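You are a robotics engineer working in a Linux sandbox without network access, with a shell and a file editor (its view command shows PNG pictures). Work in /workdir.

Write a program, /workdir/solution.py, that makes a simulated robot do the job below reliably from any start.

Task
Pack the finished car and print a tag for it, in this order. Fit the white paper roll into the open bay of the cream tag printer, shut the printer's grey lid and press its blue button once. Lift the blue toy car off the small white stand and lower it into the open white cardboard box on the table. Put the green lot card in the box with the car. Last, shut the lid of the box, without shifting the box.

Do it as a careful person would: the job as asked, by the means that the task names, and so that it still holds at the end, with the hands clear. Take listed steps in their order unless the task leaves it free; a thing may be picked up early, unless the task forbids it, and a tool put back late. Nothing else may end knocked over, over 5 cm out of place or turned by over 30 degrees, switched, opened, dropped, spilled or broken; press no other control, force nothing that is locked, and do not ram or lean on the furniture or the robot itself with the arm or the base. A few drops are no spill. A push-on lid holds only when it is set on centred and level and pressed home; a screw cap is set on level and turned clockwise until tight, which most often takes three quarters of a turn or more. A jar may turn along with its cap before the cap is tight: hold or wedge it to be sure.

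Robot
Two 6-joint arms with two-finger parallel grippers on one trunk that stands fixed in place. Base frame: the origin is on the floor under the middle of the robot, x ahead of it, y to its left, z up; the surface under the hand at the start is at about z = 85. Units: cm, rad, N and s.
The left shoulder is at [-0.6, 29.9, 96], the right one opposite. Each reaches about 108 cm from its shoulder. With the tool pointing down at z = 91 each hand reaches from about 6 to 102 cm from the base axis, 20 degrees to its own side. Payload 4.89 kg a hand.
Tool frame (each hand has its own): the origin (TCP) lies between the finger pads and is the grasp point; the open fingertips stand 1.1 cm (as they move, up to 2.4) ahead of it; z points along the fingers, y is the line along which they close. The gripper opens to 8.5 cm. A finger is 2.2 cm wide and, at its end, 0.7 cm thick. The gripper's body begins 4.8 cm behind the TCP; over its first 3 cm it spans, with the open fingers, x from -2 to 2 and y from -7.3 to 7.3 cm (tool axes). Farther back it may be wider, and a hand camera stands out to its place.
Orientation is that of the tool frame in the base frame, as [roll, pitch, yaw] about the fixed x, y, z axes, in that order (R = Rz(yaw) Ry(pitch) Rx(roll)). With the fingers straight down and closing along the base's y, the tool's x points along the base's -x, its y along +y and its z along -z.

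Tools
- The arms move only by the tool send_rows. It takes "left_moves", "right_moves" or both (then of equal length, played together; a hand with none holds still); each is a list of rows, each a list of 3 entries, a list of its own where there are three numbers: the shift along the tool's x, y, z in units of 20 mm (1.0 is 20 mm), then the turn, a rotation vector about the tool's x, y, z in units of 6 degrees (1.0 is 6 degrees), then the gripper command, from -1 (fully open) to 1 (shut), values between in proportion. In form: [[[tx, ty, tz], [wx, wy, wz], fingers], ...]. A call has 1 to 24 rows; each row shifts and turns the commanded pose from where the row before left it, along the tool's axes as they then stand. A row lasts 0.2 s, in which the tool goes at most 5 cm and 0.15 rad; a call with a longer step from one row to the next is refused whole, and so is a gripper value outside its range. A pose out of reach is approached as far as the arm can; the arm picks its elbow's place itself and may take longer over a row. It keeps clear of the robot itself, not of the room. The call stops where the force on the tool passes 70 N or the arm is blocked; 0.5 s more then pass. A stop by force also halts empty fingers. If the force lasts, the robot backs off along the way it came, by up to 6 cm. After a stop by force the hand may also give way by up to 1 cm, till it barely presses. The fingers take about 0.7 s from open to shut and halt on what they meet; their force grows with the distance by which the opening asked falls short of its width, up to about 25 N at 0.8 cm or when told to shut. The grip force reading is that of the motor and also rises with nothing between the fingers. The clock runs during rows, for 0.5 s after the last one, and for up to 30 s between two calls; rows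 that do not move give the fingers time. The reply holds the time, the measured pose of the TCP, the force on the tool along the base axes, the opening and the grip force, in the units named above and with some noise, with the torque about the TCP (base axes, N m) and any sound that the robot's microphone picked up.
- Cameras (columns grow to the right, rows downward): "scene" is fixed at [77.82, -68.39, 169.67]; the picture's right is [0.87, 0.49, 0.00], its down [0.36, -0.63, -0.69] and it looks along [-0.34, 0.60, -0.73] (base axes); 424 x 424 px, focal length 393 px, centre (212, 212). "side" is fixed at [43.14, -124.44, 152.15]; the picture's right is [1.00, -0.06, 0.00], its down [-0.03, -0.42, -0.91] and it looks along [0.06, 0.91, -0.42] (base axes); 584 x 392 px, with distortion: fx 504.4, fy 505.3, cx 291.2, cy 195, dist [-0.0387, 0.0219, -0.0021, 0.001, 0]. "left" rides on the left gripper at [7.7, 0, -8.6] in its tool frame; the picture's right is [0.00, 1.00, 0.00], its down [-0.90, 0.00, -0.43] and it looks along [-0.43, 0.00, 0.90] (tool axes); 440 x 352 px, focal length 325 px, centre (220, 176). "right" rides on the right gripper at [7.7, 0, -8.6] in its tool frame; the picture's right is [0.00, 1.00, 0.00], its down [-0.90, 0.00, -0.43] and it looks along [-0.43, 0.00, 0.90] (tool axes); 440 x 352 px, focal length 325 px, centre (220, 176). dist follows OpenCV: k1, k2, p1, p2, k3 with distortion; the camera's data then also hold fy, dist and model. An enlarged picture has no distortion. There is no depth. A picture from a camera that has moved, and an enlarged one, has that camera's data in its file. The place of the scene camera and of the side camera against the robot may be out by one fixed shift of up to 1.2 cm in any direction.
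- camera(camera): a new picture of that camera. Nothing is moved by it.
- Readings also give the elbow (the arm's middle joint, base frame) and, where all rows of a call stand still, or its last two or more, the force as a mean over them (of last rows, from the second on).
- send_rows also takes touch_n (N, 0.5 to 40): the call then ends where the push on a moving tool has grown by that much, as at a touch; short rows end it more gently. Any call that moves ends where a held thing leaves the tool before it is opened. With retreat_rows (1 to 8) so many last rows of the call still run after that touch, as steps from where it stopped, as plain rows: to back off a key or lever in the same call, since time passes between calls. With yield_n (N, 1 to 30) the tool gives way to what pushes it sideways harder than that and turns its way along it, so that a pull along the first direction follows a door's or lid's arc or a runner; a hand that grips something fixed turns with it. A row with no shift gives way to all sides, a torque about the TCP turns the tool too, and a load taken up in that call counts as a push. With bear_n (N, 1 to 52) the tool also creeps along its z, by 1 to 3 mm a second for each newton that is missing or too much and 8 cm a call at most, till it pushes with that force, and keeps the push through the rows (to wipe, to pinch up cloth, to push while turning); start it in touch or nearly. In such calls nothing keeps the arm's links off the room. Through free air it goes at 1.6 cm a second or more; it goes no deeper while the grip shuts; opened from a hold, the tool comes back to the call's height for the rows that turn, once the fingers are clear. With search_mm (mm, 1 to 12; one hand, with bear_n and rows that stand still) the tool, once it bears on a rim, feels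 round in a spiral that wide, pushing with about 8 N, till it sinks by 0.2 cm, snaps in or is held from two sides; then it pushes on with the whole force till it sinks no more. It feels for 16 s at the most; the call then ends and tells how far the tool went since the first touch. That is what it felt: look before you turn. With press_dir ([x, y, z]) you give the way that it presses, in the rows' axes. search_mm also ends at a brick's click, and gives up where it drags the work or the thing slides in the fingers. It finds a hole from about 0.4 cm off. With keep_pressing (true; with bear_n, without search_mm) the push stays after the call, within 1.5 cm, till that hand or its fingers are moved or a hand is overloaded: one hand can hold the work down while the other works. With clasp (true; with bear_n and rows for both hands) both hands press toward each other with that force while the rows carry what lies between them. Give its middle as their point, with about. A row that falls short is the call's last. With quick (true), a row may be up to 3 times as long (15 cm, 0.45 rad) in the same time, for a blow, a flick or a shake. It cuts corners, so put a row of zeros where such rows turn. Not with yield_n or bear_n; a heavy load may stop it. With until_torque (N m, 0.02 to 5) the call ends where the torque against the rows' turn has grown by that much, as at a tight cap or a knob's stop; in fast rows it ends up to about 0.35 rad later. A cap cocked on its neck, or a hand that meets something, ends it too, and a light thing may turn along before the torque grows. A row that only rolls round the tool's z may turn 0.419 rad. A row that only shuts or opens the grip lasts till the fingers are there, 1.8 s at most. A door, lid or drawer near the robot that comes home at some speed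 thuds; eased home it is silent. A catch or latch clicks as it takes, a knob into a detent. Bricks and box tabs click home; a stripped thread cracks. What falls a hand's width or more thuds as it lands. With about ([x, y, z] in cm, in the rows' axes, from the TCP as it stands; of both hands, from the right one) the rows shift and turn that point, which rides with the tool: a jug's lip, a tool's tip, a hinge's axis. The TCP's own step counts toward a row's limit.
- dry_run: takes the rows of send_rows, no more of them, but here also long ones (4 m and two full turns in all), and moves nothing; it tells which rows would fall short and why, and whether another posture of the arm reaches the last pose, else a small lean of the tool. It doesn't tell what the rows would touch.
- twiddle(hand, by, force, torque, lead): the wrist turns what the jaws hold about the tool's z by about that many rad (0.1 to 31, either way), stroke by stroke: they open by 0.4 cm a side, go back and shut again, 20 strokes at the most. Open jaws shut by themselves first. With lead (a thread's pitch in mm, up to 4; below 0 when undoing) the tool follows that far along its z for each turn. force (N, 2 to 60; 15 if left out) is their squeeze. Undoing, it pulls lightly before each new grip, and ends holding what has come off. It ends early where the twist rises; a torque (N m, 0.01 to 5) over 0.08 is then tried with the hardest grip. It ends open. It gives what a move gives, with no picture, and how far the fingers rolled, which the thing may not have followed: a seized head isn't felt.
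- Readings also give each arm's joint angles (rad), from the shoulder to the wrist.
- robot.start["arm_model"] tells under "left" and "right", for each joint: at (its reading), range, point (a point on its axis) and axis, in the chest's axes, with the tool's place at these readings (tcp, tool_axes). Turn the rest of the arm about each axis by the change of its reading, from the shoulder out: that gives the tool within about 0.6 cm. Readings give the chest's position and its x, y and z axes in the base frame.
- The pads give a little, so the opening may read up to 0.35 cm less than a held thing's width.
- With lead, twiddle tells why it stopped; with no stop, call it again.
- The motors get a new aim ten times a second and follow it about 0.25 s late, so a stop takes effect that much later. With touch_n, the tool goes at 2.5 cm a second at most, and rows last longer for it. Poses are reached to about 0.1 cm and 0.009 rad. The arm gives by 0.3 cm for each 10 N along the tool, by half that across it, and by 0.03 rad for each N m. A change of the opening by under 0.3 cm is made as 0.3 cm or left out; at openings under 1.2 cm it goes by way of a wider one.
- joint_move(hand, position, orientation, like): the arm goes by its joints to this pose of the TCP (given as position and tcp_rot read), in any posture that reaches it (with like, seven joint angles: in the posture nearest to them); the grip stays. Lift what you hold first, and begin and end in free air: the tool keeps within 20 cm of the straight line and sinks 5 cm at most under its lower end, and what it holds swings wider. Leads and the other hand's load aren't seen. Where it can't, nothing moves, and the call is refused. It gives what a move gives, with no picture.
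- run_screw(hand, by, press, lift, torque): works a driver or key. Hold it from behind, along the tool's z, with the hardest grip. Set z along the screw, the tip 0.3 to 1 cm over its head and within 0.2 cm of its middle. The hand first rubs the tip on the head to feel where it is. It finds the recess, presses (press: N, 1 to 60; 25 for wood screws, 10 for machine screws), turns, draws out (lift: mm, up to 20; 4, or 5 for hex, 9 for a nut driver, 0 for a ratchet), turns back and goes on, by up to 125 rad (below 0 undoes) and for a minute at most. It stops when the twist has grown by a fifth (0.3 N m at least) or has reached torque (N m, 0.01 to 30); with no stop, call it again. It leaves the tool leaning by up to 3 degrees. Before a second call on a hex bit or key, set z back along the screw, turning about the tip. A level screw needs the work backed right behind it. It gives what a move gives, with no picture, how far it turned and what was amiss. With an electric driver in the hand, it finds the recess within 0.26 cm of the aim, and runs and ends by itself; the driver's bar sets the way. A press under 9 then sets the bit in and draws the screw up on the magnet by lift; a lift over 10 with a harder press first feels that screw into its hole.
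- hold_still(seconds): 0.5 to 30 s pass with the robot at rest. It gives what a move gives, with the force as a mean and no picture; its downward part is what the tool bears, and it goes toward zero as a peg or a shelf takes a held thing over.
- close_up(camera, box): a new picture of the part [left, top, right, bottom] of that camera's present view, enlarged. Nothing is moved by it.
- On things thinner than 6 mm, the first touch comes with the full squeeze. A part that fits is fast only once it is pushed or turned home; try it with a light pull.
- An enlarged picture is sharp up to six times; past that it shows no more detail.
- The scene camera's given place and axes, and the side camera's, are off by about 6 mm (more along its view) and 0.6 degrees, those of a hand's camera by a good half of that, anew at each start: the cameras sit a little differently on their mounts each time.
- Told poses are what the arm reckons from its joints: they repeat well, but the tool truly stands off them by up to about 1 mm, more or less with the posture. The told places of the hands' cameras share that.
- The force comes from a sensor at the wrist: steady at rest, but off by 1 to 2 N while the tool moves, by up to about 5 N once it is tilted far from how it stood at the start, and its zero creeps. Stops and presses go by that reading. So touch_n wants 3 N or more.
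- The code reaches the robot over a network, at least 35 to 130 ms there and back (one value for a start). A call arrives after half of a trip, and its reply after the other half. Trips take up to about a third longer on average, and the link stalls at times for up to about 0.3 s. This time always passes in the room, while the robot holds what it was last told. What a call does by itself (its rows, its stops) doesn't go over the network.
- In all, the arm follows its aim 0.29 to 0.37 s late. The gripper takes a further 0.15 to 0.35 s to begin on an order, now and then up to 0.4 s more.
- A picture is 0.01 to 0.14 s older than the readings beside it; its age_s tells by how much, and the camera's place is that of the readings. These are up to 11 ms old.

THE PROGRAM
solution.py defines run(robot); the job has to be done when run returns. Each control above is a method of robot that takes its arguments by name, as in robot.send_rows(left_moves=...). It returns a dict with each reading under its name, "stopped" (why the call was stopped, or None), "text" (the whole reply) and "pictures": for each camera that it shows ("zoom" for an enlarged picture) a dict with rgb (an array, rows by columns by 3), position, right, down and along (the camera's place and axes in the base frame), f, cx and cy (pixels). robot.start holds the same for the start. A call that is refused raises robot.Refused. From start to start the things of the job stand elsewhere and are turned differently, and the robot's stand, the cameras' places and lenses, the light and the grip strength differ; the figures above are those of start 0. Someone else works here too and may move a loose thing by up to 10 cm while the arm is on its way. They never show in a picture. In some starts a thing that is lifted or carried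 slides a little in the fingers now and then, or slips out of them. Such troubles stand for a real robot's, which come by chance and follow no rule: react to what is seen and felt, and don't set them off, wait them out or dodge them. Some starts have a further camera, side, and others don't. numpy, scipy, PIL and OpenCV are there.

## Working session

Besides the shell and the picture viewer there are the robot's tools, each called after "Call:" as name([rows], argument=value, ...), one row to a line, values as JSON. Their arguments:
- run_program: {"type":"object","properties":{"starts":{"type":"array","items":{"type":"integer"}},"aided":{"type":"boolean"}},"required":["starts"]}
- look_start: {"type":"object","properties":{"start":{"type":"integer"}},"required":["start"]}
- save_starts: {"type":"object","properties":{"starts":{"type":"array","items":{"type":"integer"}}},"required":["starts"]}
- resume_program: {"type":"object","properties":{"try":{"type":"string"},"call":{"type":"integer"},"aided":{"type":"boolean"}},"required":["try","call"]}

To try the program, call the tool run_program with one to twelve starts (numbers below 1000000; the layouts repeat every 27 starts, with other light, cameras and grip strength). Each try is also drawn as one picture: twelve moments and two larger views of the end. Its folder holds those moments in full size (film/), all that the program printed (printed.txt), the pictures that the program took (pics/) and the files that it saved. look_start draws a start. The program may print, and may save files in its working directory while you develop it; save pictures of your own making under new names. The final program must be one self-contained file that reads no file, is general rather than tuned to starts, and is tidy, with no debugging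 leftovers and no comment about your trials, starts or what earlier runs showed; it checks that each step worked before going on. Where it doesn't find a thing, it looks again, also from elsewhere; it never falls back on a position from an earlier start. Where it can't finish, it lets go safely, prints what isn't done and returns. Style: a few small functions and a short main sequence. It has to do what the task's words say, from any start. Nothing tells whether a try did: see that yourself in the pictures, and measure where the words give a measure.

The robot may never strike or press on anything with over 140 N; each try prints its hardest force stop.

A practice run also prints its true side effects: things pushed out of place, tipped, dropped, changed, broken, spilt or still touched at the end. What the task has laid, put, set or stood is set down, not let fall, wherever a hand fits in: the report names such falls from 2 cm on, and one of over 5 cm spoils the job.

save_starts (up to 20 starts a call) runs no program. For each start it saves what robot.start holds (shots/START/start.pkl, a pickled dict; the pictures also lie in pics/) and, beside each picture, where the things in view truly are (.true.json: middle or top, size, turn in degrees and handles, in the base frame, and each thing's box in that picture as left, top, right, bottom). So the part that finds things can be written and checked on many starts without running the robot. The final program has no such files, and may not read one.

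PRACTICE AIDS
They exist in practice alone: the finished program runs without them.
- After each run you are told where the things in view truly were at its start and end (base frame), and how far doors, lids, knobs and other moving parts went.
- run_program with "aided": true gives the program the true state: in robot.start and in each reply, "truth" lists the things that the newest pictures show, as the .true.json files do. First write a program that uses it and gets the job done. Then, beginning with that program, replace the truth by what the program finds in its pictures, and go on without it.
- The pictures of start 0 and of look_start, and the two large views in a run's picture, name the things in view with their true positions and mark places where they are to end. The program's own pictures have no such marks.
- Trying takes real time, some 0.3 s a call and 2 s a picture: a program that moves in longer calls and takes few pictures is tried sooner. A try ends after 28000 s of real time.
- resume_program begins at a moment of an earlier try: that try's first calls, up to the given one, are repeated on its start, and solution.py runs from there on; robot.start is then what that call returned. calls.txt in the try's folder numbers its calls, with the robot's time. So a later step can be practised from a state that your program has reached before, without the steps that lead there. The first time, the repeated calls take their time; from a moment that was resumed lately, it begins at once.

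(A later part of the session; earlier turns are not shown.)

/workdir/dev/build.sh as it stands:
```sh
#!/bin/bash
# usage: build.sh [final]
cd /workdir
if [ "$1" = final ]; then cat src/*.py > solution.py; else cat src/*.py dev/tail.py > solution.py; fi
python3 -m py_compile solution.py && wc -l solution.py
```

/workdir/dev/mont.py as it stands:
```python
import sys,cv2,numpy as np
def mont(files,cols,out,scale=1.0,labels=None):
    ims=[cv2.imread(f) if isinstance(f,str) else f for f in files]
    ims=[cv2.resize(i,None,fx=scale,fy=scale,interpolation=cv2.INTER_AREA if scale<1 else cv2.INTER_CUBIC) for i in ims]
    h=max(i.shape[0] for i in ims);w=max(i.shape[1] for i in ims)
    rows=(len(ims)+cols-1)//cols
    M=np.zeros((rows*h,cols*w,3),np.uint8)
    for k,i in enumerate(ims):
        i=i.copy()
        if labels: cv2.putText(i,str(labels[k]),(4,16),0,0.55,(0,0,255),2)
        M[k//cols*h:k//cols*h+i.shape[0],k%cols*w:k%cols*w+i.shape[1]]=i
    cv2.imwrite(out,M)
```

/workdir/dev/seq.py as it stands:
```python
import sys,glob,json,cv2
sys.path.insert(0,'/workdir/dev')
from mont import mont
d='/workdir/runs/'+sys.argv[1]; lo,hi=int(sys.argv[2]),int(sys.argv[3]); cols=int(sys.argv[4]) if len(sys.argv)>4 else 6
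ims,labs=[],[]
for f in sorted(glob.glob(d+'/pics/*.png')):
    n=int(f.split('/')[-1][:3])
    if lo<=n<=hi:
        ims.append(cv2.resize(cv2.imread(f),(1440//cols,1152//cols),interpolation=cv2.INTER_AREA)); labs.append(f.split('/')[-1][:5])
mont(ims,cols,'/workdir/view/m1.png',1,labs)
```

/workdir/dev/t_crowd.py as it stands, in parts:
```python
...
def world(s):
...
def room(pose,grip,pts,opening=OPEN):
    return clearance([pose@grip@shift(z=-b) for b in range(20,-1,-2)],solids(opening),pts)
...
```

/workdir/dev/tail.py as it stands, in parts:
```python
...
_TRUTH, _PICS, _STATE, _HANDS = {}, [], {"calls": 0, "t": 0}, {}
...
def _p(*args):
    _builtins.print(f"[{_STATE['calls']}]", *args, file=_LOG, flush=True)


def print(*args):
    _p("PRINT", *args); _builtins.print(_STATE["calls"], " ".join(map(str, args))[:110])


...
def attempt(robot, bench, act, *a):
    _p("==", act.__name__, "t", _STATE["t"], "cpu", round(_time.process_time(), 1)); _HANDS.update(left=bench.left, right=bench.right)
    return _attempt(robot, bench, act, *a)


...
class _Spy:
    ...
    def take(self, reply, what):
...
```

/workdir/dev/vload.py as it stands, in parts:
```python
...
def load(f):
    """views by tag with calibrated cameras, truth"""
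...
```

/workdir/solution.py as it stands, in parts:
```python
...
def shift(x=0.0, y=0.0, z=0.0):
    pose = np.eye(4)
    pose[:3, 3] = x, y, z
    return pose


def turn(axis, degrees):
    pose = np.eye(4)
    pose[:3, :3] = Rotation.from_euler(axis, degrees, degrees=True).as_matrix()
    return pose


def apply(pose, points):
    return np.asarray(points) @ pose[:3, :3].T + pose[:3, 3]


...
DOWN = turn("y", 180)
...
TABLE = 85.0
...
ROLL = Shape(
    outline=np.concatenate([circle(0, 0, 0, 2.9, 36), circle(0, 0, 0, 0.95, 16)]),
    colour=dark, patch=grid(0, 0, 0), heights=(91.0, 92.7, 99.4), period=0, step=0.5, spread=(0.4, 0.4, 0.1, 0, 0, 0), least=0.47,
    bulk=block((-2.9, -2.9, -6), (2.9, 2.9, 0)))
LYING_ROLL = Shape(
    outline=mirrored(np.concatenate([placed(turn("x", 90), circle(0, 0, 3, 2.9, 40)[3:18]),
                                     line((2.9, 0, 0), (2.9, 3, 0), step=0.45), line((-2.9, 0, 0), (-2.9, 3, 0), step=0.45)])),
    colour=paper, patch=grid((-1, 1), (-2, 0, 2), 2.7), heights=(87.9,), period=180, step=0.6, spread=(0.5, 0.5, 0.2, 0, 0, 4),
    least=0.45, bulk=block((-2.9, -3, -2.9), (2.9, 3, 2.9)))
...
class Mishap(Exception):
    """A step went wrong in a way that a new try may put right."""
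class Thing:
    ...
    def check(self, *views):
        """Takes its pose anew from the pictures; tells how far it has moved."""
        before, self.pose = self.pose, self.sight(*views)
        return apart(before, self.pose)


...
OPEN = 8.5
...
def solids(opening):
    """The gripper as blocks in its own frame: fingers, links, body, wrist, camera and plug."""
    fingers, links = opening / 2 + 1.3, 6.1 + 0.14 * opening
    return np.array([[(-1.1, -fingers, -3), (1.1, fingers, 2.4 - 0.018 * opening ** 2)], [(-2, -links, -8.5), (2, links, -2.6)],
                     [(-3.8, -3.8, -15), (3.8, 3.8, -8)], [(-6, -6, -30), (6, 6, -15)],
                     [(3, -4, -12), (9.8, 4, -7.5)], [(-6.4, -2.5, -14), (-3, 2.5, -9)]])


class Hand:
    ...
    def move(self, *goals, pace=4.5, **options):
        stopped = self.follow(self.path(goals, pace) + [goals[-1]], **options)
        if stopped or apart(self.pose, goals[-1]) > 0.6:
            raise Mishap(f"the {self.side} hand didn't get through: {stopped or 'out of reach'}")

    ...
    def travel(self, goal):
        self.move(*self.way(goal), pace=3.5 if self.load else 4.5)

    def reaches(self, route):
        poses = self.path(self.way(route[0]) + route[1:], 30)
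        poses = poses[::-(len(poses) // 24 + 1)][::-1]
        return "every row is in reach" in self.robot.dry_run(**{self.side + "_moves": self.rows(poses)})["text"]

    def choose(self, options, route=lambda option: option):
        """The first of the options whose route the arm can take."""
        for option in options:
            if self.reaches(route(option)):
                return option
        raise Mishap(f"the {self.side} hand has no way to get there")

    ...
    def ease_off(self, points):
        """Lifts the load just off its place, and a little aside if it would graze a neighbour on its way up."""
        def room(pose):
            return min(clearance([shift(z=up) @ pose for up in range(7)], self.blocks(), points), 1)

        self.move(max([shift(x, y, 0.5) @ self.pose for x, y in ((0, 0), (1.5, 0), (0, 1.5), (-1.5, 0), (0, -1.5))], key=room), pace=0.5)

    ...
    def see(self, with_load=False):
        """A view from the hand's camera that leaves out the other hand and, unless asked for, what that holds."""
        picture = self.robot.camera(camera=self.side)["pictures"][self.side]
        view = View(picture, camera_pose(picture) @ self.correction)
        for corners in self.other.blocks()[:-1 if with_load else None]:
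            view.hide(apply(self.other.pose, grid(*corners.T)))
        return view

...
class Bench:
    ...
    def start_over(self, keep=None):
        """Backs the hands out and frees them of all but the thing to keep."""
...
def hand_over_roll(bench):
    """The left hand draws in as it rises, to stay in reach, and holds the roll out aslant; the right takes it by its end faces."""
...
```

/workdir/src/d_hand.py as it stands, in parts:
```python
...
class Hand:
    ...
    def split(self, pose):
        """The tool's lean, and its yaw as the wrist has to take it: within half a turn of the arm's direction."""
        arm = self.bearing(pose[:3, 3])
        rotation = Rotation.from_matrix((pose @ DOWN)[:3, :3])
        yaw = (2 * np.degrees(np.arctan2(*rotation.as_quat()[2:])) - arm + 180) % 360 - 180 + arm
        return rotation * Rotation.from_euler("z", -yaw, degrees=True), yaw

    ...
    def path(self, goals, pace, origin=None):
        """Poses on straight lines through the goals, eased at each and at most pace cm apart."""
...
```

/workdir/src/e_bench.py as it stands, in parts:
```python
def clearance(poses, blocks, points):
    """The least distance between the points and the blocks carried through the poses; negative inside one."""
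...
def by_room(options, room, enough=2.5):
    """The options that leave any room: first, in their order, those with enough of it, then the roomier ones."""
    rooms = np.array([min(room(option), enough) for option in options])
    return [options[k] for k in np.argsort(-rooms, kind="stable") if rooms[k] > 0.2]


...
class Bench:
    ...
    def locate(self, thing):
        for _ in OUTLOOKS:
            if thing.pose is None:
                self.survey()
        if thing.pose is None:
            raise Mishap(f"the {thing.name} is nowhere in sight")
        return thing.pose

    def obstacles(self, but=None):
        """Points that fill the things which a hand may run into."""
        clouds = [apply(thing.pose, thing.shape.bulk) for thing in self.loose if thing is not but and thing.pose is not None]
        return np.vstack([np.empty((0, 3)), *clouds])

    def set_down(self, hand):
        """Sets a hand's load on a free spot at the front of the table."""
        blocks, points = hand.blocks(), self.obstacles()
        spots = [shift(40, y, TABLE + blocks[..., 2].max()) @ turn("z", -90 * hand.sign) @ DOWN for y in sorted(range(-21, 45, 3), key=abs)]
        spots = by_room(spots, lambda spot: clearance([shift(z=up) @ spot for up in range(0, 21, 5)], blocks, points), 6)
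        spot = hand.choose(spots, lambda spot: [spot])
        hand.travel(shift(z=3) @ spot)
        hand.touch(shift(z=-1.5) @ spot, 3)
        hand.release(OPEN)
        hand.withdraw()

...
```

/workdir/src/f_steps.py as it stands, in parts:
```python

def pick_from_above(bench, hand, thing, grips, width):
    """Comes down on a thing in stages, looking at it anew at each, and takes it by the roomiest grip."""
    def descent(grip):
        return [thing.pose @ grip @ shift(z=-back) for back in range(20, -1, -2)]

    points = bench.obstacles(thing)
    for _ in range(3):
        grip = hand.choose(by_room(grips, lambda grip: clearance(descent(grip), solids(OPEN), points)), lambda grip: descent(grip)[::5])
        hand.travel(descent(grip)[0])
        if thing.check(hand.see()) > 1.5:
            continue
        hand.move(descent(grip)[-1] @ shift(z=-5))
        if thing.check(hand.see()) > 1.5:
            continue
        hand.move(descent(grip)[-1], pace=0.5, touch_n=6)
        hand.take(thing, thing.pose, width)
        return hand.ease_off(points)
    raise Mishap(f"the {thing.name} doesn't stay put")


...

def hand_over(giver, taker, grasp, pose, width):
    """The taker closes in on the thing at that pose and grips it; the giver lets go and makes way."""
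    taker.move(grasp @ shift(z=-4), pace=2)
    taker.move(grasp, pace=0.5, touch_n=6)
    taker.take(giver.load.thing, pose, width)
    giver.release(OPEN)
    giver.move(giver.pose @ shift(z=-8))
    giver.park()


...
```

```bash
cd /workdir && python3 - <<'E'
p='src/f_steps.py'; s=open(p).read()
a=s.index('def pick_from_above'); b=s.index('def hand_over(')
new='''def descent(thing, grip):
    return [thing.pose @ grip @ shift(z=-back) for back in range(20, -1, -2)]


def pick_from_above(bench, hand, thing, grips, width):
    """Comes down on a thing in stages, looking at it anew at each, and takes it by the roomiest grip."""
    points = bench.obstacles(thing)
    for _ in range(3):
        options = by_room(grips, lambda grip: clearance(descent(thing, grip), solids(OPEN), points))
        grip = hand.choose(options, lambda grip: descent(thing, grip)[::5])
        hand.travel(descent(thing, grip)[0])
        if thing.check(hand.see()) > 1.5:
            continue
        hand.move(thing.pose @ grip @ shift(z=-5))
        if thing.check(hand.see()) > 1.5:
            continue
        hand.move(thing.pose @ grip, pace=0.5, touch_n=6)
        hand.take(thing, thing.pose, width)
        return hand.ease_off(points)
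    raise Mishap(f"the {thing.name} doesn't stay put")


# The tool's pose, from the middle of the lying roll, as the right hand holds it by its end faces.
END_GRIP = DOWN @ shift(z=-2.8)


def roll_grips(bench):
    """The hand, grips and width for the roll: the left takes it by its sides if it stands, the right by its ends if it lies."""
    if bench.roll.shape is LYING_ROLL:
        return bench.right, [turn("z", yaw) @ END_GRIP for yaw in (0, 180)], 6.0
    yaws = sorted(range(-90, 100, 15), key=lambda yaw: abs(yaw - 45))
    return bench.left, [turn("z", yaw) @ DOWN @ shift(z=0.5) for yaw in yaws], 5.7


def pick_roll(bench):
    """Takes the roll. If it is hemmed in or too far off, it is moved to a free spot first, by a leaning grip or the other hand."""
    roll, lean = bench.roll, shift(z=0.7) @ turn("y", -25) @ shift(z=-0.7)
    for _ in range(3):
        above, points = shift(z=20) @ bench.locate(roll), bench.obstacles(roll)
        hand, grips, width = roll_grips(bench)
        if not any(hand.reaches([above @ grip]) for grip in grips):
            hand = hand.other
        elif any(clearance(descent(roll, grip), solids(OPEN), points) > 0.8 for grip in grips):
            return pick_from_above(bench, hand, roll, grips, width)
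        pick_from_above(bench, hand, roll, grips + [grip @ lean for grip in grips], width)
        hand.move(hand.pose @ shift(z=-8), pace=2)
        bench.set_down(hand)
    raise Mishap("the roll can't be got at")


'''
open(p,'w').write(s[:a]+new+s[b:])
p='src/e_bench.py'; s=open(p).read()
old='''        """Sets a hand's load on a free spot at the front of the table."""
        blocks, points = hand.blocks(), self.obstacles()
        spots = [shift(40, y, TABLE + blocks[..., 2].max()) @ turn("z", -90 * hand.sign) @ DOWN for y in sorted(range(-21, 45, 3), key=abs)]
'''
new='''        """Sets a hand's load level on a free spot at the front of the table."""
        blocks, points, seat = hand.blocks(), self.obstacles(), hand.load.seat
        tool = turn("z", -90 * hand.sign) @ turn("y", np.degrees(np.arcsin(seat[0, 2]))) @ DOWN
        height = TABLE - apply(tool @ seat, hand.load.thing.shape.bulk)[:, 2].min()
        spots = [shift(40, y, height) @ tool for y in sorted(range(-21, 45, 3), key=abs)]
'''
assert s.count(old)==1
open(p,'w').write(s.replace(old,new))
E
cat > dev/exp_res.py <<'E'


_Bench = Bench


def Bench(robot):
    pics = {s: robot.camera(camera=s)["pictures"][s] for s in ("left", "right")}
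    robot.start = dict(robot.start, pictures=pics)
    return _Bench(robot)
E
cat src/*.py dev/tail.py dev/exp_res.py > solution.py; sed -n 30,52p runs/090_start1118/calls.txt | tr '\n' ';'
```

```text
30 42.9 s dry_run;31 48.4 s send_rows;32 48.5 s camera;33 50.5 s send_rows;34 50.6 s camera;35 51.6 s send_rows;36 53.5 s send_rows;37 59.0 s send_rows;38 60.4 s send_rows;39 61.3 s send_rows;40 62.8 s send_rows;41 63.8 s send_rows;42 65.3 s send_rows;43 66.2 s send_rows;44 70.8 s send_rows;45 70.8 s camera;46 72.4 s send_rows;47 72.5 s camera;48 77.0 s send_rows;49 77.1 s dry_run;50 81.8 s send_rows;51 81.9 s camera;52 82.0 s dry_run;
```

Call:
resume_program(try="090_start1118", call=43, aided=true)

```text
start 1118: the program ran to its end; ended at 542 s after 236 calls; force stops 0; side effects: none; picture: runs/091_start1118/film.png
truly, at the start (base frame, cm): tag roll middle [42.8, -9.8, 88.0], turned -116.0 degrees; printer lid middle [89.1, -25.5, 98.4], turned to 80.0 degrees (shut 0.0, open 105.0); print button middle [77.5, -28.9, 93.5], slid to -0.0 (shut 0.0, open 0.3); toy car middle [58.7, 34.2, 91.5], turned -35.0 degrees; toy box middle [39.7, 12.4, 89.3], turned 125.0 degrees; lot card middle [38.9, -37.0, 91.7], turned -90.0 degrees; box lid middle [34.3, 8.6, 99.8], turned to 100.0 degrees (shut 0.0, open 150.0); direction switch middle [61.5, -11.5, 103.9], slid to -0.5 (shut -0.5, open 0.5); cordless screwdriver middle [63.5, -11.5, 97.5], turned -90.0 degrees; start button middle [61.9, 6.5, 88.7], slid to -0.0 (shut 0.0, open 0.3); bonnet screw middle [56.8, 31.5, 92.3], turned -35.0 degrees; car roof middle [56.0, 16.4, 85.3], turned -80.0 degrees; stop button middle [61.9, 0.5, 88.7], slid to -0.0 (shut 0.0, open 0.3); front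 left wheel middle [58.9, 28.1, 89.7], turned to 0.0 degrees (shut 0.0, open 360.0); front right wheel middle [52.9, 32.3, 89.7], turned to 0.0 degrees (shut 0.0, open 360.0); car roof middle [59.7, 35.6, 94.1], turned -35.0 degrees
truly, at the end (base frame, cm): tag roll middle [84.3, -25.4, 89.2], turned 179.0 degrees; printer lid middle [85.1, -25.5, 93.9], turned to -0.0 degrees (shut 0.0, open 105.0); print button middle [77.5, -28.9, 93.5], slid to -0.0 (shut 0.0, open 0.3); toy car middle [40.3, 12.4, 88.9], turned -144.0 degrees; toy box middle [39.7, 12.4, 89.3], turned 125.0 degrees; lot card middle [36.6, 10.2, 88.9], turned 125.0 degrees; box lid middle [40.2, 12.7, 93.6], turned to -0.0 degrees (shut 0.0, open 150.0); tape measure middle [39.0, -37.0, 88.3], turned -90.0 degrees; bench scale tare button middle [54.9, -54.0, 86.9], slid to -0.0 (shut 0.0, open 0.2); bench scale middle [63.5, -48.5, 85.9], turned -90.0 degrees
truly, parts that move: printer lid turns from 0 (shut) to 105 (open) degrees: 80 at the start, -0 to 80 on the way, -0 at the end; print button slides from 0 (shut) to 3 (open) mm: -0 at the start, -0 to 2.4 on the way, -0 at the end; box lid turns from 0 (shut) to 150 (open) degrees: 100 at the start, -0 to 100.1 on the way, -0 at the end; direction switch slides from -5 (shut) to 5 (open) mm: -5 at the start, -5 to -5 on the way, -5 at the end; start button slides from 0 (shut) to 3 (open) mm: -0 at the start, -0 to -0 on the way, -0 at the end; stop button slides from 0 (shut) to 3 (open) mm: -0 at the start, -0 to -0 on the way, -0 at the end; front left wheel turns from 0 (shut) to 360 (open) degrees: 0 at the start, -0.1 to 0 on the way, -0.1 at the end; front right wheel turns from 0 (shut) to 360 (open) degrees: 0 at the start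, 0 to 6.7 on the way, 6.7 at the end
236 All done.
```

```bash
cd /workdir && sed -n '1,/shut_printer/p' runs/091_start1118/log.txt | cut -c1-150; ls runs/091_start1118/pics/*.png | sed 's/.*\///' | head -40 | tr '\n' ' '
```

```text
[4] == load_roll t 66.2 cpu 0.7
[27] find roll q 0.82 at [41.62 -3.24 91.11] 0 err [-0.08  0.06  0.11] 0.0
[27] find lying q 0.41 at [ 77.64 -24.9   87.64] -0 err [ 1.47 41.9  -0.36] -61.4
[27] find printer q 0.76 at [ 77.29 -28.88  94.09] -0 err [-0.21  0.02  0.19] -0.2
[27] find car q 0.73 at [59.58 35.57 94.22] 55 err [-0.25  0.07  0.02] 0.1
[27] find card q 0.78 at [ 38.96 -36.93  91.62] 90 err [-0.07  0.06 -0.08] 0.0
[27] find box q 0.71 at [35.1  9.2 93.7] 124 err [ 0.01  0.   -0.  ] -0.9
[27] find card q 0.78 at [ 38.96 -36.93  91.62] 90 err [-0.07  0.06 -0.08] 0.0
[27] find screwdriver q 0.46 at [ 63.91 -11.33 105.  ] 0 err [0.41 0.17 0.  ] 0.0
[29] check (other 0.00) printer q 0.79 at [ 77.42 -28.95  93.95] 0 err [-0.08 -0.05  0.05] 0.0
[31] room 5 of 26 1.86
[35] check (other 0.00) roll q 0.86 at [41.65 -3.32 91.02] 0 err [-0.05 -0.02  0.02] 0.0
[37] check (other 0.00) roll q 0.82 at [41.69 -3.25 90.94] 0 err [-0.01  0.05 -0.06] 0.0
[40] t=131.6 SEAT tag roll left [ 0.7  -0.08  2.3 ] z 88.5 tilt 0 w 5.8 
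[41] room 8 of 22 6.04
[46] t=152.3 send_rows stopped=stopped in row 11 (left hand): TOUCH [] w=5.8,8.52
[46] touch short 1.45
[47] t=153.8 TRUTH tag roll [40.1, 35.6, 88.0] by 38.9 yaw 60.0 tilt 0 now None
[75] find roll q 0.82 at [39.96 35.58 91.02] 0 err [-0.14 -0.02  0.02] 0.0
[75] find lying q 0.32 at [39.84 35.62 86.8 ] 76 err [-0.11  0.24 -1.2 ] 15.7
[76] room 13 of 13 4.38
[79] check (other 0.00) roll q 0.80 at [40.04 35.55 90.99] 0 err [-0.06 -0.05 -0.01] 0.0
[81] check (other 0.00) roll q 0.79 at [40.08 35.62 90.87] 0 err [-0.02  0.02 -0.13] 0.0
[84] t=210.8 SEAT tag roll left [-0.03 -0.03  2.35] z 88.5 tilt 0 w 5.6 
[85] room 36 of 36 5.89
[91] reseat roll q 0.62 by [ 0.04 -0.   -0.05] pivot 0.1 middle err [-0.08  0.02  0.11] tilt 45 true 45
[95] t=237.0 SEAT tag roll right [-0.04 -0.02  2.63] z 98.1 tilt 45 w 6.0 
[102] t=257.4 send_rows stopped=stopped in row 16 (right hand): TOUCH [] w=8.52,6.0
[102] touch short 0.99
[104] t=259.9 TRUTH tag roll [84.3, -25.4, 89.2] by 75.3 yaw 179.0 tilt 90 now None
[108] check (other 0.00) printer q 0.78 at [ 77.43 -28.96  93.92] 0 err [-0.07 -0.06  0.02] 0.1
[108] share pale 1.0
[108] == shut_printer t 265.0 cpu 13.1
055_left.png 056_right.png 057_left.png 058_right.png 062_left.png 065_left.png 069_left.png 072_left.png 077_right.png 081_right.png 084_right.png 089_right.png 097_left.png 099_left.png 122_left.png 126_left.png 129_left.png 132_left.png 137_right.png 140_right.png 143_right.png 149_left.png 151_left.png 162_left.png 163_right.png 183_right.png 193_right.png 201_right.png 207_left.png 212_left.png 215_left.png 217_left.png 229_right.png 230_left.png 231_right.png 234_right.png 237_right.png 249_left.png 254_left.png 259_left.png 
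```

```bash
cd /workdir && python3 - <<'E'
p='src/e_bench.py'; s=open(p).read()
old='''        tool = turn("z", -90 * hand.sign) @ turn("y", np.degrees(np.arcsin(seat[0, 2]))) @ DOWN
        height = TABLE - apply(tool @ seat, hand.load.thing.shape.bulk)[:, 2].min()
        spots = [shift(40, y, height) @ tool for y in sorted(range(-21, 45, 3), key=abs)]
'''
new='''        level = turn("y", np.degrees(np.arcsin(seat[0, 2]))) @ DOWN
        height = TABLE - apply(level @ seat, hand.load.thing.shape.bulk)[:, 2].min()
        spots = [shift(40, y, height) @ turn("z", yaw * hand.sign) @ level for y in sorted(range(-21, 45, 3), key=abs) for yaw in (-90, 90)]
'''
assert s.count(old)==1
open(p,'w').write(s.replace(old,new))
E
cat >> dev/exp_res.py <<'E'


def _only_roll(robot):
    bench = Bench(robot)
    print(attempt(robot, bench, load_roll, roll_is_in, bench.roll))


_run = _only_roll
E
cat src/*.py dev/tail.py dev/exp_res.py > solution.py; awk '{ if (length($0) > 140) print FILENAME": "FNR": "length($0) }' src/*.py
```

```text
(no output)
```

Call:
resume_program(try="090_start1118", call=43, aided=true)

```text
start 1118: the program ran to its end; ended at 256 s after 107 calls; force stops 0; side effects: none; picture: runs/092_start1118/film.png
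truly, at the start (base frame, cm): tag roll middle [42.8, -9.8, 88.0], turned -116.0 degrees; printer lid middle [89.1, -25.5, 98.4], turned to 80.0 degrees (shut 0.0, open 105.0); print button middle [77.5, -28.9, 93.5], slid to -0.0 (shut 0.0, open 0.3); toy car middle [58.7, 34.2, 91.5], turned -35.0 degrees; toy box middle [39.7, 12.4, 89.3], turned 125.0 degrees; lot card middle [38.9, -37.0, 91.7], turned -90.0 degrees; box lid middle [34.3, 8.6, 99.8], turned to 100.0 degrees (shut 0.0, open 150.0); direction switch middle [61.5, -11.5, 103.9], slid to -0.5 (shut -0.5, open 0.5); cordless screwdriver middle [63.5, -11.5, 97.5], turned -90.0 degrees; start button middle [61.9, 6.5, 88.7], slid to -0.0 (shut 0.0, open 0.3); bonnet screw middle [56.8, 31.5, 92.3], turned -35.0 degrees; car roof middle [56.0, 16.4, 85.3], turned -80.0 degrees; stop button middle [61.9, 0.5, 88.7], slid to -0.0 (shut 0.0, open 0.3); front left wheel middle [58.9, 28.1, 89.7], turned to 0.0 degrees (shut 0.0, open 360.0); front right wheel middle [52.9, 32.3, 89.7], turned to 0.0 degrees (shut 0.0, open 360.0); car roof middle [59.7, 35.6, 94.1], turned -35.0 degrees
truly, at the end (base frame, cm): tag roll middle [84.2, -25.4, 89.3], turned 0.0 degrees; printer lid middle [89.1, -25.5, 98.4], turned to 80.0 degrees (shut 0.0, open 105.0); print button middle [77.5, -28.9, 93.5], slid to -0.0 (shut 0.0, open 0.3); toy car middle [58.7, 34.2, 91.5], turned -35.0 degrees; toy box middle [39.7, 12.4, 89.3], turned 125.0 degrees; lot card middle [38.9, -37.0, 91.7], turned -90.0 degrees; box lid middle [34.3, 8.6, 99.8], turned to 100.0 degrees (shut 0.0, open 150.0); tag printer middle [79.8, -25.5, 89.2], turned -90.0 degrees; cordless screwdriver middle [63.5, -11.5, 97.5], turned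 -90.0 degrees; lamp switch middle [101.9, -20.0, 96.0], turned to -12.0 degrees (shut -12.0, open 12.0); rubber stamp middle [82.0, -40.0, 88.9], turned 0.0 degrees; charging dock plug middle [97.8, -17.2, 90.8], turned -90.0 degrees; charging dock cord middle [83.3, -14.2, 85.5]; tag printer plug middle [97.8, -40.0, 90.8], turned -90.0 degrees; tag printer cord middle [93.9, -35.0, 85.7]; spare wheel middle [59.3, -23.1, 86.0], turned -58.0 degrees
truly, parts that move: printer lid turns from 0 (shut) to 105 (open) degrees: 80 at the start, 80 to 80 on the way, 80 at the end; print button slides from 0 (shut) to 3 (open) mm: -0 at the start, -0 to -0 on the way, -0 at the end; box lid turns from 0 (shut) to 150 (open) degrees: 100 at the start, 100 to 100 on the way, 100 at the end; direction switch slides from -5 (shut) to 5 (open) mm: -5 at the start, -5 to -5 on the way, -5 at the end; start button slides from 0 (shut) to 3 (open) mm: -0 at the start, -0 to -0 on the way, -0 at the end; stop button slides from 0 (shut) to 3 (open) mm: -0 at the start, -0 to -0 on the way, -0 at the end; front left wheel turns from 0 (shut) to 360 (open) degrees: 0 at the start, 0 to 0 on the way, 0 at the end; front right wheel turns from 0 (shut) to 360 (open) degrees: 0 at the start, 0 to 0 on the way, 0 at the end
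107 True
```

```bash
cd /workdir && sed -n '11,40p' runs/092_start1118/log.txt | cut -c1-130; python3 dev/seq.py 092_start1118 90 190 5
```

```text
[31] room 5 of 26 1.87
[35] check (other 0.00) roll q 0.87 at [41.66 -3.27 91.  ] 0 err [-0.04  0.03 -0.  ] 0.0
[37] check (other 0.00) roll q 0.79 at [41.69 -3.21 90.91] 0 err [-0.01  0.09 -0.09] 0.0
[40] t=131.3 SEAT tag roll left [ 0.64 -0.01  2.2 ] z 88.5 tilt 0 w 5.8 
[41] room 16 of 44 6.62
[44] t=142.1 send_rows stopped=stopped in row 11 (left hand): TOUCH [] w=5.8,8.52
[44] touch short 1.41
[45] t=143.7 TRUTH tag roll [40.0, -11.7, 88.0] by 8.6 yaw -119.0 tilt 0 now None
[73] find roll q 0.78 at [ 39.97 -11.64  90.99] 0 err [-0.03  0.06 -0.01] 0.0
[73] find lying q 0.27 at [ 40.06 -11.79  87.52] 28 err [ 0.05  0.1  -0.48] -32.8
[74] room 13 of 13 3.41
[78] check (other 0.00) roll q 0.81 at [ 40.02 -11.64  90.78] 0 err [ 0.02  0.06 -0.22] 0.0
[80] check (other 0.00) roll q 0.68 at [ 40.04 -11.64  90.85] 0 err [ 0.04  0.06 -0.15] 0.0
[83] t=204.1 SEAT tag roll left [ 0.09 -0.05  2.34] z 88.5 tilt 0 w 5.6 
[84] room 36 of 36 5.89
[90] reseat roll q 0.63 by [ 0.02 -0.   -0.01] pivot 0.0 middle err [-0.12  0.05  0.11] tilt 45 true 45
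[94] t=227.7 SEAT tag roll right [-0.03  0.08  2.72] z 98.1 tilt 45 w 6.0 
[101] t=247.9 send_rows stopped=stopped in row 15 (right hand): TOUCH [] w=8.52,6.0
[101] touch short 1.05
[103] t=250.4 TRUTH tag roll [84.6, -25.4, 89.3] by 46.7 yaw 0.0 tilt 90 now None
[104] t=252.5 TRUTH tag roll [84.2, -25.4, 89.3] by 0.4 yaw 0.0 tilt 90 now None
[107] check (other 0.00) printer q 0.79 at [ 77.41 -28.95  93.9 ] 0 err [-0.09 -0.05  0.  ] 0.0
[107] share pale 1.0
[107] PRINT True
[107] end t 255.6
```

View /workdir/view/m1.png

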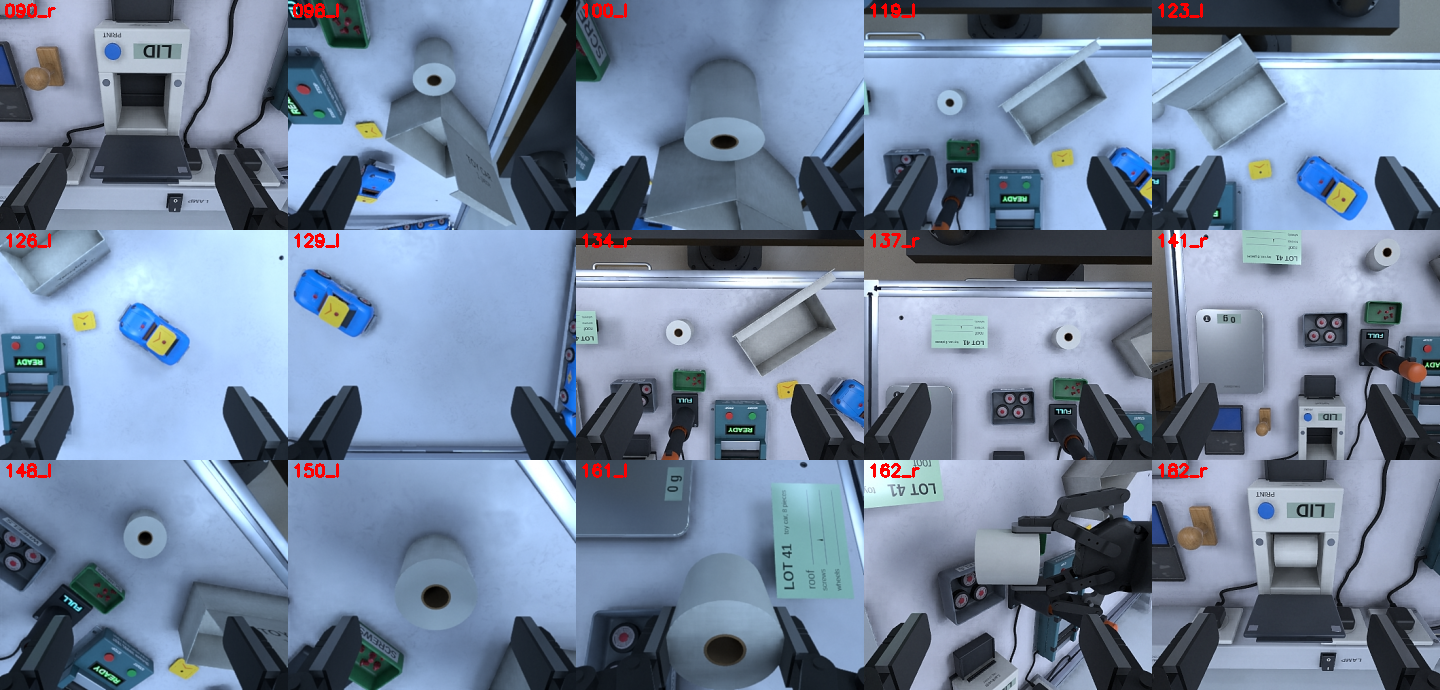

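```bash
cd /workdir && python3 - <<'E'
import sys,glob,cv2
sys.path.insert(0,'/workdir/dev')
from mont import mont
ims,labs=[],[]
for s,lo,hi in (1115,39,140),(1120,39,200):
    for f in sorted(glob.glob(f'/workdir/runs/090_start{s}/pics/*.png')):
        n=int(f.split('/')[-1][:3])
        if lo<=n<=hi:
            ims.append(cv2.resize(cv2.imread(f),(160,128),interpolation=cv2.INTER_AREA)); labs.append(str(s)[2:]+' '+f.split('/')[-1][:5])
print(len(ims)); mont(ims,9,'/workdir/view/m1.png',1,labs)
E
grep -n camera runs/090_start1120/calls.txt | cut -d' ' -f1 | cut -d: -f1 | head -42 | tr '\n' ' '; echo; grep -n camera runs/090_start1115/calls.txt | cut -d: -f1 | head -30 | tr '\n' ' '
```

```text
44
1 2 5 8 11 14 18 21 24 27 32 34 48 50 54 57 60 63 67 70 73 78 80 94 96 100 103 106 109 113 116 119 124 126 135 136 153 162 169 174 178 181 
1 2 5 8 11 14 18 21 24 27 33 35 50 52 56 59 62 65 69 72 75 81 83 92 93 110 119 126 131 135 
```

View /workdir/view/m1.png

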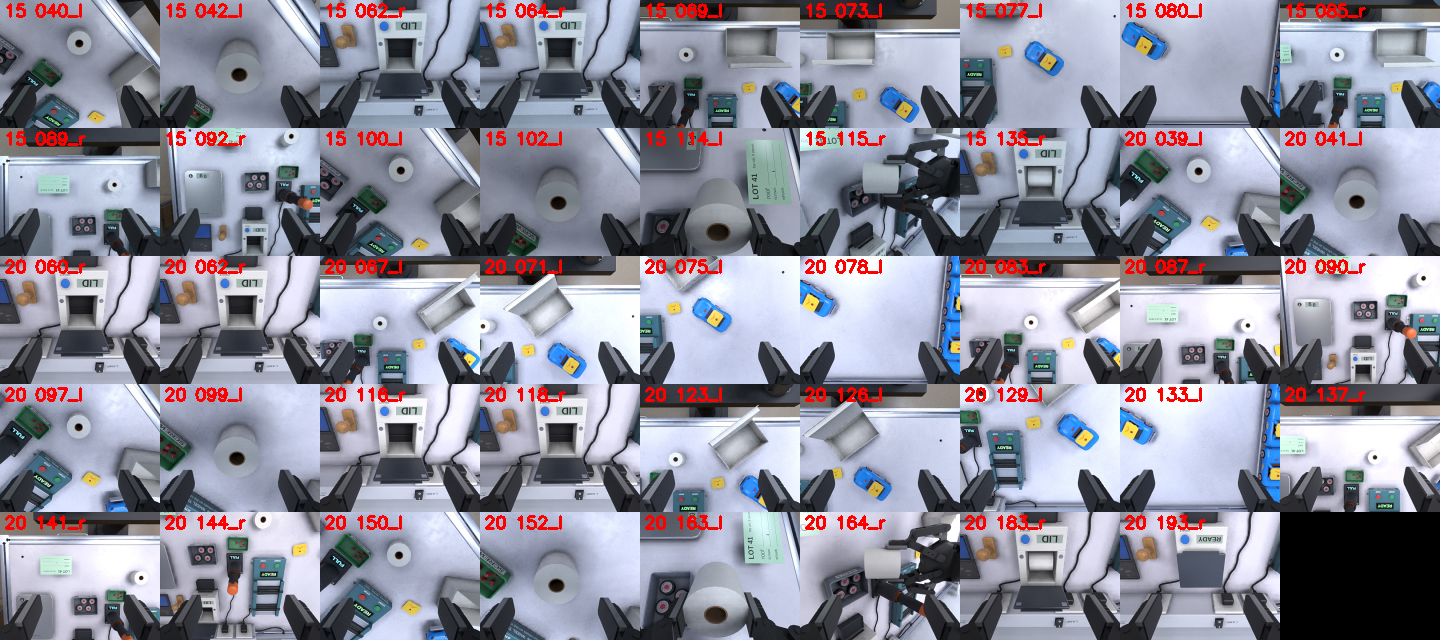

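```bash
cd /workdir && cat > dev/exp_aside.py <<'E'


def _go(robot):
    bench = Bench(robot)
    _HANDS.update(left=bench.left, right=bench.right)
    roll, lean = bench.roll, shift(z=0.7) @ turn("y", -25) @ shift(z=-0.7)

    def aside(other, leaning):
        bench.locate(roll)
        hand, grips, width = roll_grips(bench)
        hand = hand.other if other else hand
        _p("== aside", hand.side, "lying" if roll.shape is LYING_ROLL else "standing", "leaning" if leaning else "straight")
        pick_from_above(bench, hand, roll, [grip @ lean for grip in grips] if leaning else grips, width)
        hand.move(hand.pose @ shift(z=-8), pace=2)
        bench.set_down(hand)

    def lay():
        pick_roll(bench); hand_over_roll(bench); bench.start_over()

    for step in lambda: aside(True, False), lambda: aside(True, True), lay, lambda: aside(False, True), lambda: aside(True, False), lambda: aside(True, True):
        try:
            step()
        except Mishap as trouble:
            print("Trouble", trouble); bench.start_over()
    print(attempt(robot, bench, load_roll, roll_is_in, bench.roll))


_run = _go
E
cat src/*.py dev/tail.py dev/exp_aside.py > solution.py
```

```text
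(no output)
```

Call:
run_program(starts=[1114], aided=true)

```text
start 1114: the program ran to its end; ended at 655 s after 367 calls; force stops 0; side effects: none; picture: runs/093_start1114/film.png
truly, at the start (base frame, cm): tag roll middle [40.2, -6.4, 88.0], turned -14.0 degrees; printer lid middle [89.1, -25.5, 98.4], turned to 80.0 degrees (shut 0.0, open 105.0); print button middle [77.5, -28.9, 93.5], slid to -0.0 (shut 0.0, open 0.3); toy car middle [58.7, 34.2, 91.5], turned -35.0 degrees; toy box middle [44.4, 10.7, 89.3], turned 91.0 degrees; lot card middle [38.9, -37.0, 91.7], turned -90.0 degrees; box lid middle [37.8, 10.5, 99.8], turned to 100.0 degrees (shut 0.0, open 150.0); direction switch middle [61.5, -11.5, 103.9], slid to -0.5 (shut -0.5, open 0.5); bonnet screw middle [56.8, 31.5, 92.3], turned -35.0 degrees; car roof middle [59.7, 35.6, 94.1], turned -35.0 degrees; front right wheel middle [52.9, 32.3, 89.7], turned to 0.0 degrees (shut 0.0, open 360.0); roof screw middle [60.1, 36.2, 94.2], turned -35.0 degrees; cordless screwdriver middle [63.5, -11.5, 97.5], turned -90.0 degrees; car roof middle [56.0, 16.4, 85.3], turned -80.0 degrees; start button middle [61.9, 6.5, 88.7], slid to -0.0 (shut 0.0, open 0.3); tape measure middle [39.0, -37.0, 88.3], turned -90.0 degrees
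truly, at the end (base frame, cm): tag roll middle [84.5, -25.4, 89.2], turned 180.0 degrees; printer lid middle [89.1, -25.5, 98.4], turned to 80.0 degrees (shut 0.0, open 105.0); print button middle [77.5, -28.9, 93.5], slid to -0.0 (shut 0.0, open 0.3); toy car middle [58.7, 34.2, 91.5], turned -35.0 degrees; toy box middle [44.4, 10.7, 89.3], turned 91.0 degrees; lot card middle [38.9, -37.0, 91.7], turned -90.0 degrees; box lid middle [37.8, 10.5, 99.8], turned to 100.0 degrees (shut 0.0, open 150.0); tag printer middle [79.8, -25.5, 89.2], turned -90.0 degrees; direction switch middle [61.5, -11.5, 103.9], slid to -0.5 (shut -0.5, open 0.5); cordless screwdriver middle [63.5, -11.5, 97.5], turned -90.0 degrees; lamp switch middle [101.9, -20.0, 96.0], turned to -12.0 degrees (shut -12.0, open 12.0); rubber stamp middle [82.0, -40.0, 88.9], turned 0.0 degrees; charging dock plug middle [97.8, -17.2, 90.8], turned -90.0 degrees; charging dock cord middle [83.3, -14.2, 85.5]; tag printer plug middle [97.8, -40.0, 90.8], turned -90.0 degrees; tag printer cord middle [93.9, -35.0, 85.7]
truly, parts that move: printer lid turns from 0 (shut) to 105 (open) degrees: 80 at the start, 80 to 80 on the way, 80 at the end; print button slides from 0 (shut) to 3 (open) mm: -0 at the start, -0 to -0 on the way, -0 at the end; box lid turns from 0 (shut) to 150 (open) degrees: 100 at the start, 100 to 100 on the way, 100 at the end; direction switch slides from -5 (shut) to 5 (open) mm: -5 at the start, -5 to -5 on the way, -5 at the end; front right wheel turns from 0 (shut) to 360 (open) degrees: 0 at the start, 0 to 0 on the way, 0 at the end; start button slides from 0 (shut) to 3 (open) mm: -0 at the start, -0 to -0 on the way, -0 at the end; rear right wheel turns from 0 (shut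) to 360 (open) degrees: 0 at the start, 0 to 0 on the way, 0 at the end; front left wheel turns from 0 (shut) to 360 (open) degrees: 0 at the start, 0 to 0 on the way, 0 at the end
253 Trouble the roll slipped out of the fingers
289 Trouble the roll is no longer in sight
367 True
```

```bash
cd /workdir && grep -E "==|TRUTH|touch short|PRINT|Trace|rror|check.*(roll|lying)|DRY|SHORT" runs/093_start1114/log.txt | cut -c1-125
```

```text
[25] == aside right standing straight
[28] check (other 0.00) roll q 0.79 at [40.22 -6.18 91.02] 0 err [0.02 0.22 0.02] 0.0
[30] check (other 0.00) roll q 0.68 at [40.2  -6.27 91.1 ] 0 err [0.   0.13 0.1 ] 0.0
[37] touch short 1.59
[38] t=64.7 TRUTH tag roll [40.1, -12.1, 88.0] by 5.7 yaw 1.0 tilt 0 now None
[65] == aside right standing leaning
[68] check (other 0.00) roll q 0.88 at [ 40.22 -11.93  91.05] 0 err [0.12 0.17 0.05] 0.0
[69] t=115.5 TRUTH tag roll [40.5, -6.3, 88.0] by 5.8 yaw 2.0 tilt 0 now None
[70] check (other 0.72) roll q 0.24 at [40.31 -6.51 91.25] 0 err [-0.19 -0.21  0.25] 0.0
[73] check (other 0.00) roll q 0.87 at [40.51 -6.27 91.29] 0 err [0.01 0.03 0.29] 0.0
[75] check (other 0.00) roll q 0.79 at [40.49 -6.28 91.15] 0 err [-0.01  0.02  0.15] 0.0
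[80] DRY right hand would fall short: row 13, 14, 15, 16, 17, 18, 19, 20 (row 13: joint 3 at its end (1 is at the shoulder); 
[81] DRY right hand would fall short: row 13, 14, 15, 16, 17, 18, 19, 20 (row 13: joint 3 at its end (1 is at the shoulder); 
[85] touch short 1.63
[86] t=149.0 TRUTH tag roll [40.0, 42.3, 88.0] by 48.6 yaw 47.0 tilt 0 now None
[118] check (other 0.00) roll q 0.81 at [40.07 42.31 91.02] 0 err [0.07 0.01 0.02] 0.0
[120] check (other 0.00) roll q 0.76 at [40.04 42.32 90.91] 0 err [ 0.04  0.02 -0.09] 0.0
[148] touch short 0.8
[149] t=275.2 TRUTH tag roll [40.0, -12.0, 87.9] by 54.3 yaw -90.0 tilt 90 now None
[199] == aside right lying leaning
[203] check (other 0.29) lying q 0.46 at [ 39.98 -12.28  87.89] 91 err [ 0.28 -0.02 -0.01] 0.5
[205] check (other 0.00) lying q 0.36 at [ 39.91 -12.07  87.68] 91 err [ 0.07 -0.09 -0.22] 0.9
[212] touch short 1.65
[213] t=387.1 TRUTH tag roll [40.1, -11.3, 87.9] by 0.7 yaw -90.0 tilt 90 now None
[241] == aside left lying straight
[245] check (other 0.15) lying q 0.58 at [ 40.2  -11.31  88.19] 90 err [0.01 0.1  0.29] 0.3
[247] check (other 0.00) lying q 0.53 at [ 40.17 -11.37  87.83] 90 err [ 0.07  0.07 -0.07] -0.2
[253] PRINT Trouble the roll slipped out of the fingers
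[285] == aside left lying leaning
[289] PRINT Trouble the roll is no longer in sight
[291] SHORT ['left hand out of reach, approached as far as the arm can: row 5 (row 5: joint 3 at its end (1 is at the shoulde
[298] == load_roll t 532.2 cpu 24.3
[351] check (other 0.00) lying q 0.65 at [ 40.24 -10.99  88.09] 90 err [-0.21  0.04  0.19] -0.1
[353] check (other 0.31) lying q 0.44 at [ 40.2  -11.18  87.97] 90 err [-0.02  0.    0.07] -0.3
[361] touch short 1.01
[363] t=649.4 TRUTH tag roll [84.5, -25.4, 89.2] by 46.6 yaw 180.0 tilt 90 now None
[367] PRINT True
```

```bash
cd /workdir && python3 - <<'E'
p='src/f_steps.py'; s=open(p).read()
old=s[s.index('def pick_roll('):s.index('def hand_over(')]
new='''def pick_roll(bench):
    """Takes the roll. One that is too far off or stands hemmed in is first moved to a free spot, by the other hand or a leaning grip."""
    roll = bench.roll
    for _ in range(3):
        above, points = shift(z=20) @ bench.locate(roll), bench.obstacles(roll)
        hand, grips, width = roll_grips(bench)
        if not any(hand.reaches([above @ grip]) for grip in grips):
            hand = hand.other
        elif roll.shape is ROLL and all(clearance(descent(roll, grip), solids(OPEN), points) < 0.8 for grip in grips):
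            grips += [grip @ shift(z=0.7) @ turn("y", -25) @ shift(z=-0.7) for grip in grips]
        else:
            return pick_from_above(bench, hand, roll, grips, width)
        pick_from_above(bench, hand, roll, grips, width)
        hand.move(hand.pose @ shift(z=-8), pace=2)
        bench.set_down(hand)
    raise Mishap("the roll can't be got at")


'''
open(p,'w').write(s.replace(old,new))
E
dev/build.sh final && cp solution.py old/final094.py && awk '{ if (length($0) > 140) print FILENAME": "FNR": "length($0) }' solution.py
cat > dev/t_nominal.py <<'E'
exec(open('/workdir/dev/t_crowd.py').read().split("if __name__")[0])
print([(s,round(max(room(shift(*w[0],91),g,w[1]) for g in straight),1)) for s,w in ((s,world(s)) for s in range(27))])
E
python3 dev/t_nominal.py | sed 's/np.float64//g'
```

```text
1056 solution.py
[(0, (1.7)), (1, (10.0)), (2, (6.7)), (3, (6.3)), (4, (6.8)), (5, (3.6)), (6, (5.4)), (7, (0.8)), (8, (9.2)), (9, (3.1)), (10, (3.7)), (11, (3.6)), (12, (7.9)), (13, (8.7)), (14, (6.1)), (15, (11.2)), (16, (3.1)), (17, (8.2)), (18, (5.6)), (19, (8.4)), (20, (5.9)), (21, (10.5)), (22, (9.6)), (23, (1.5)), (24, (3.5)), (25, (11.6)), (26, (1.3))]
```

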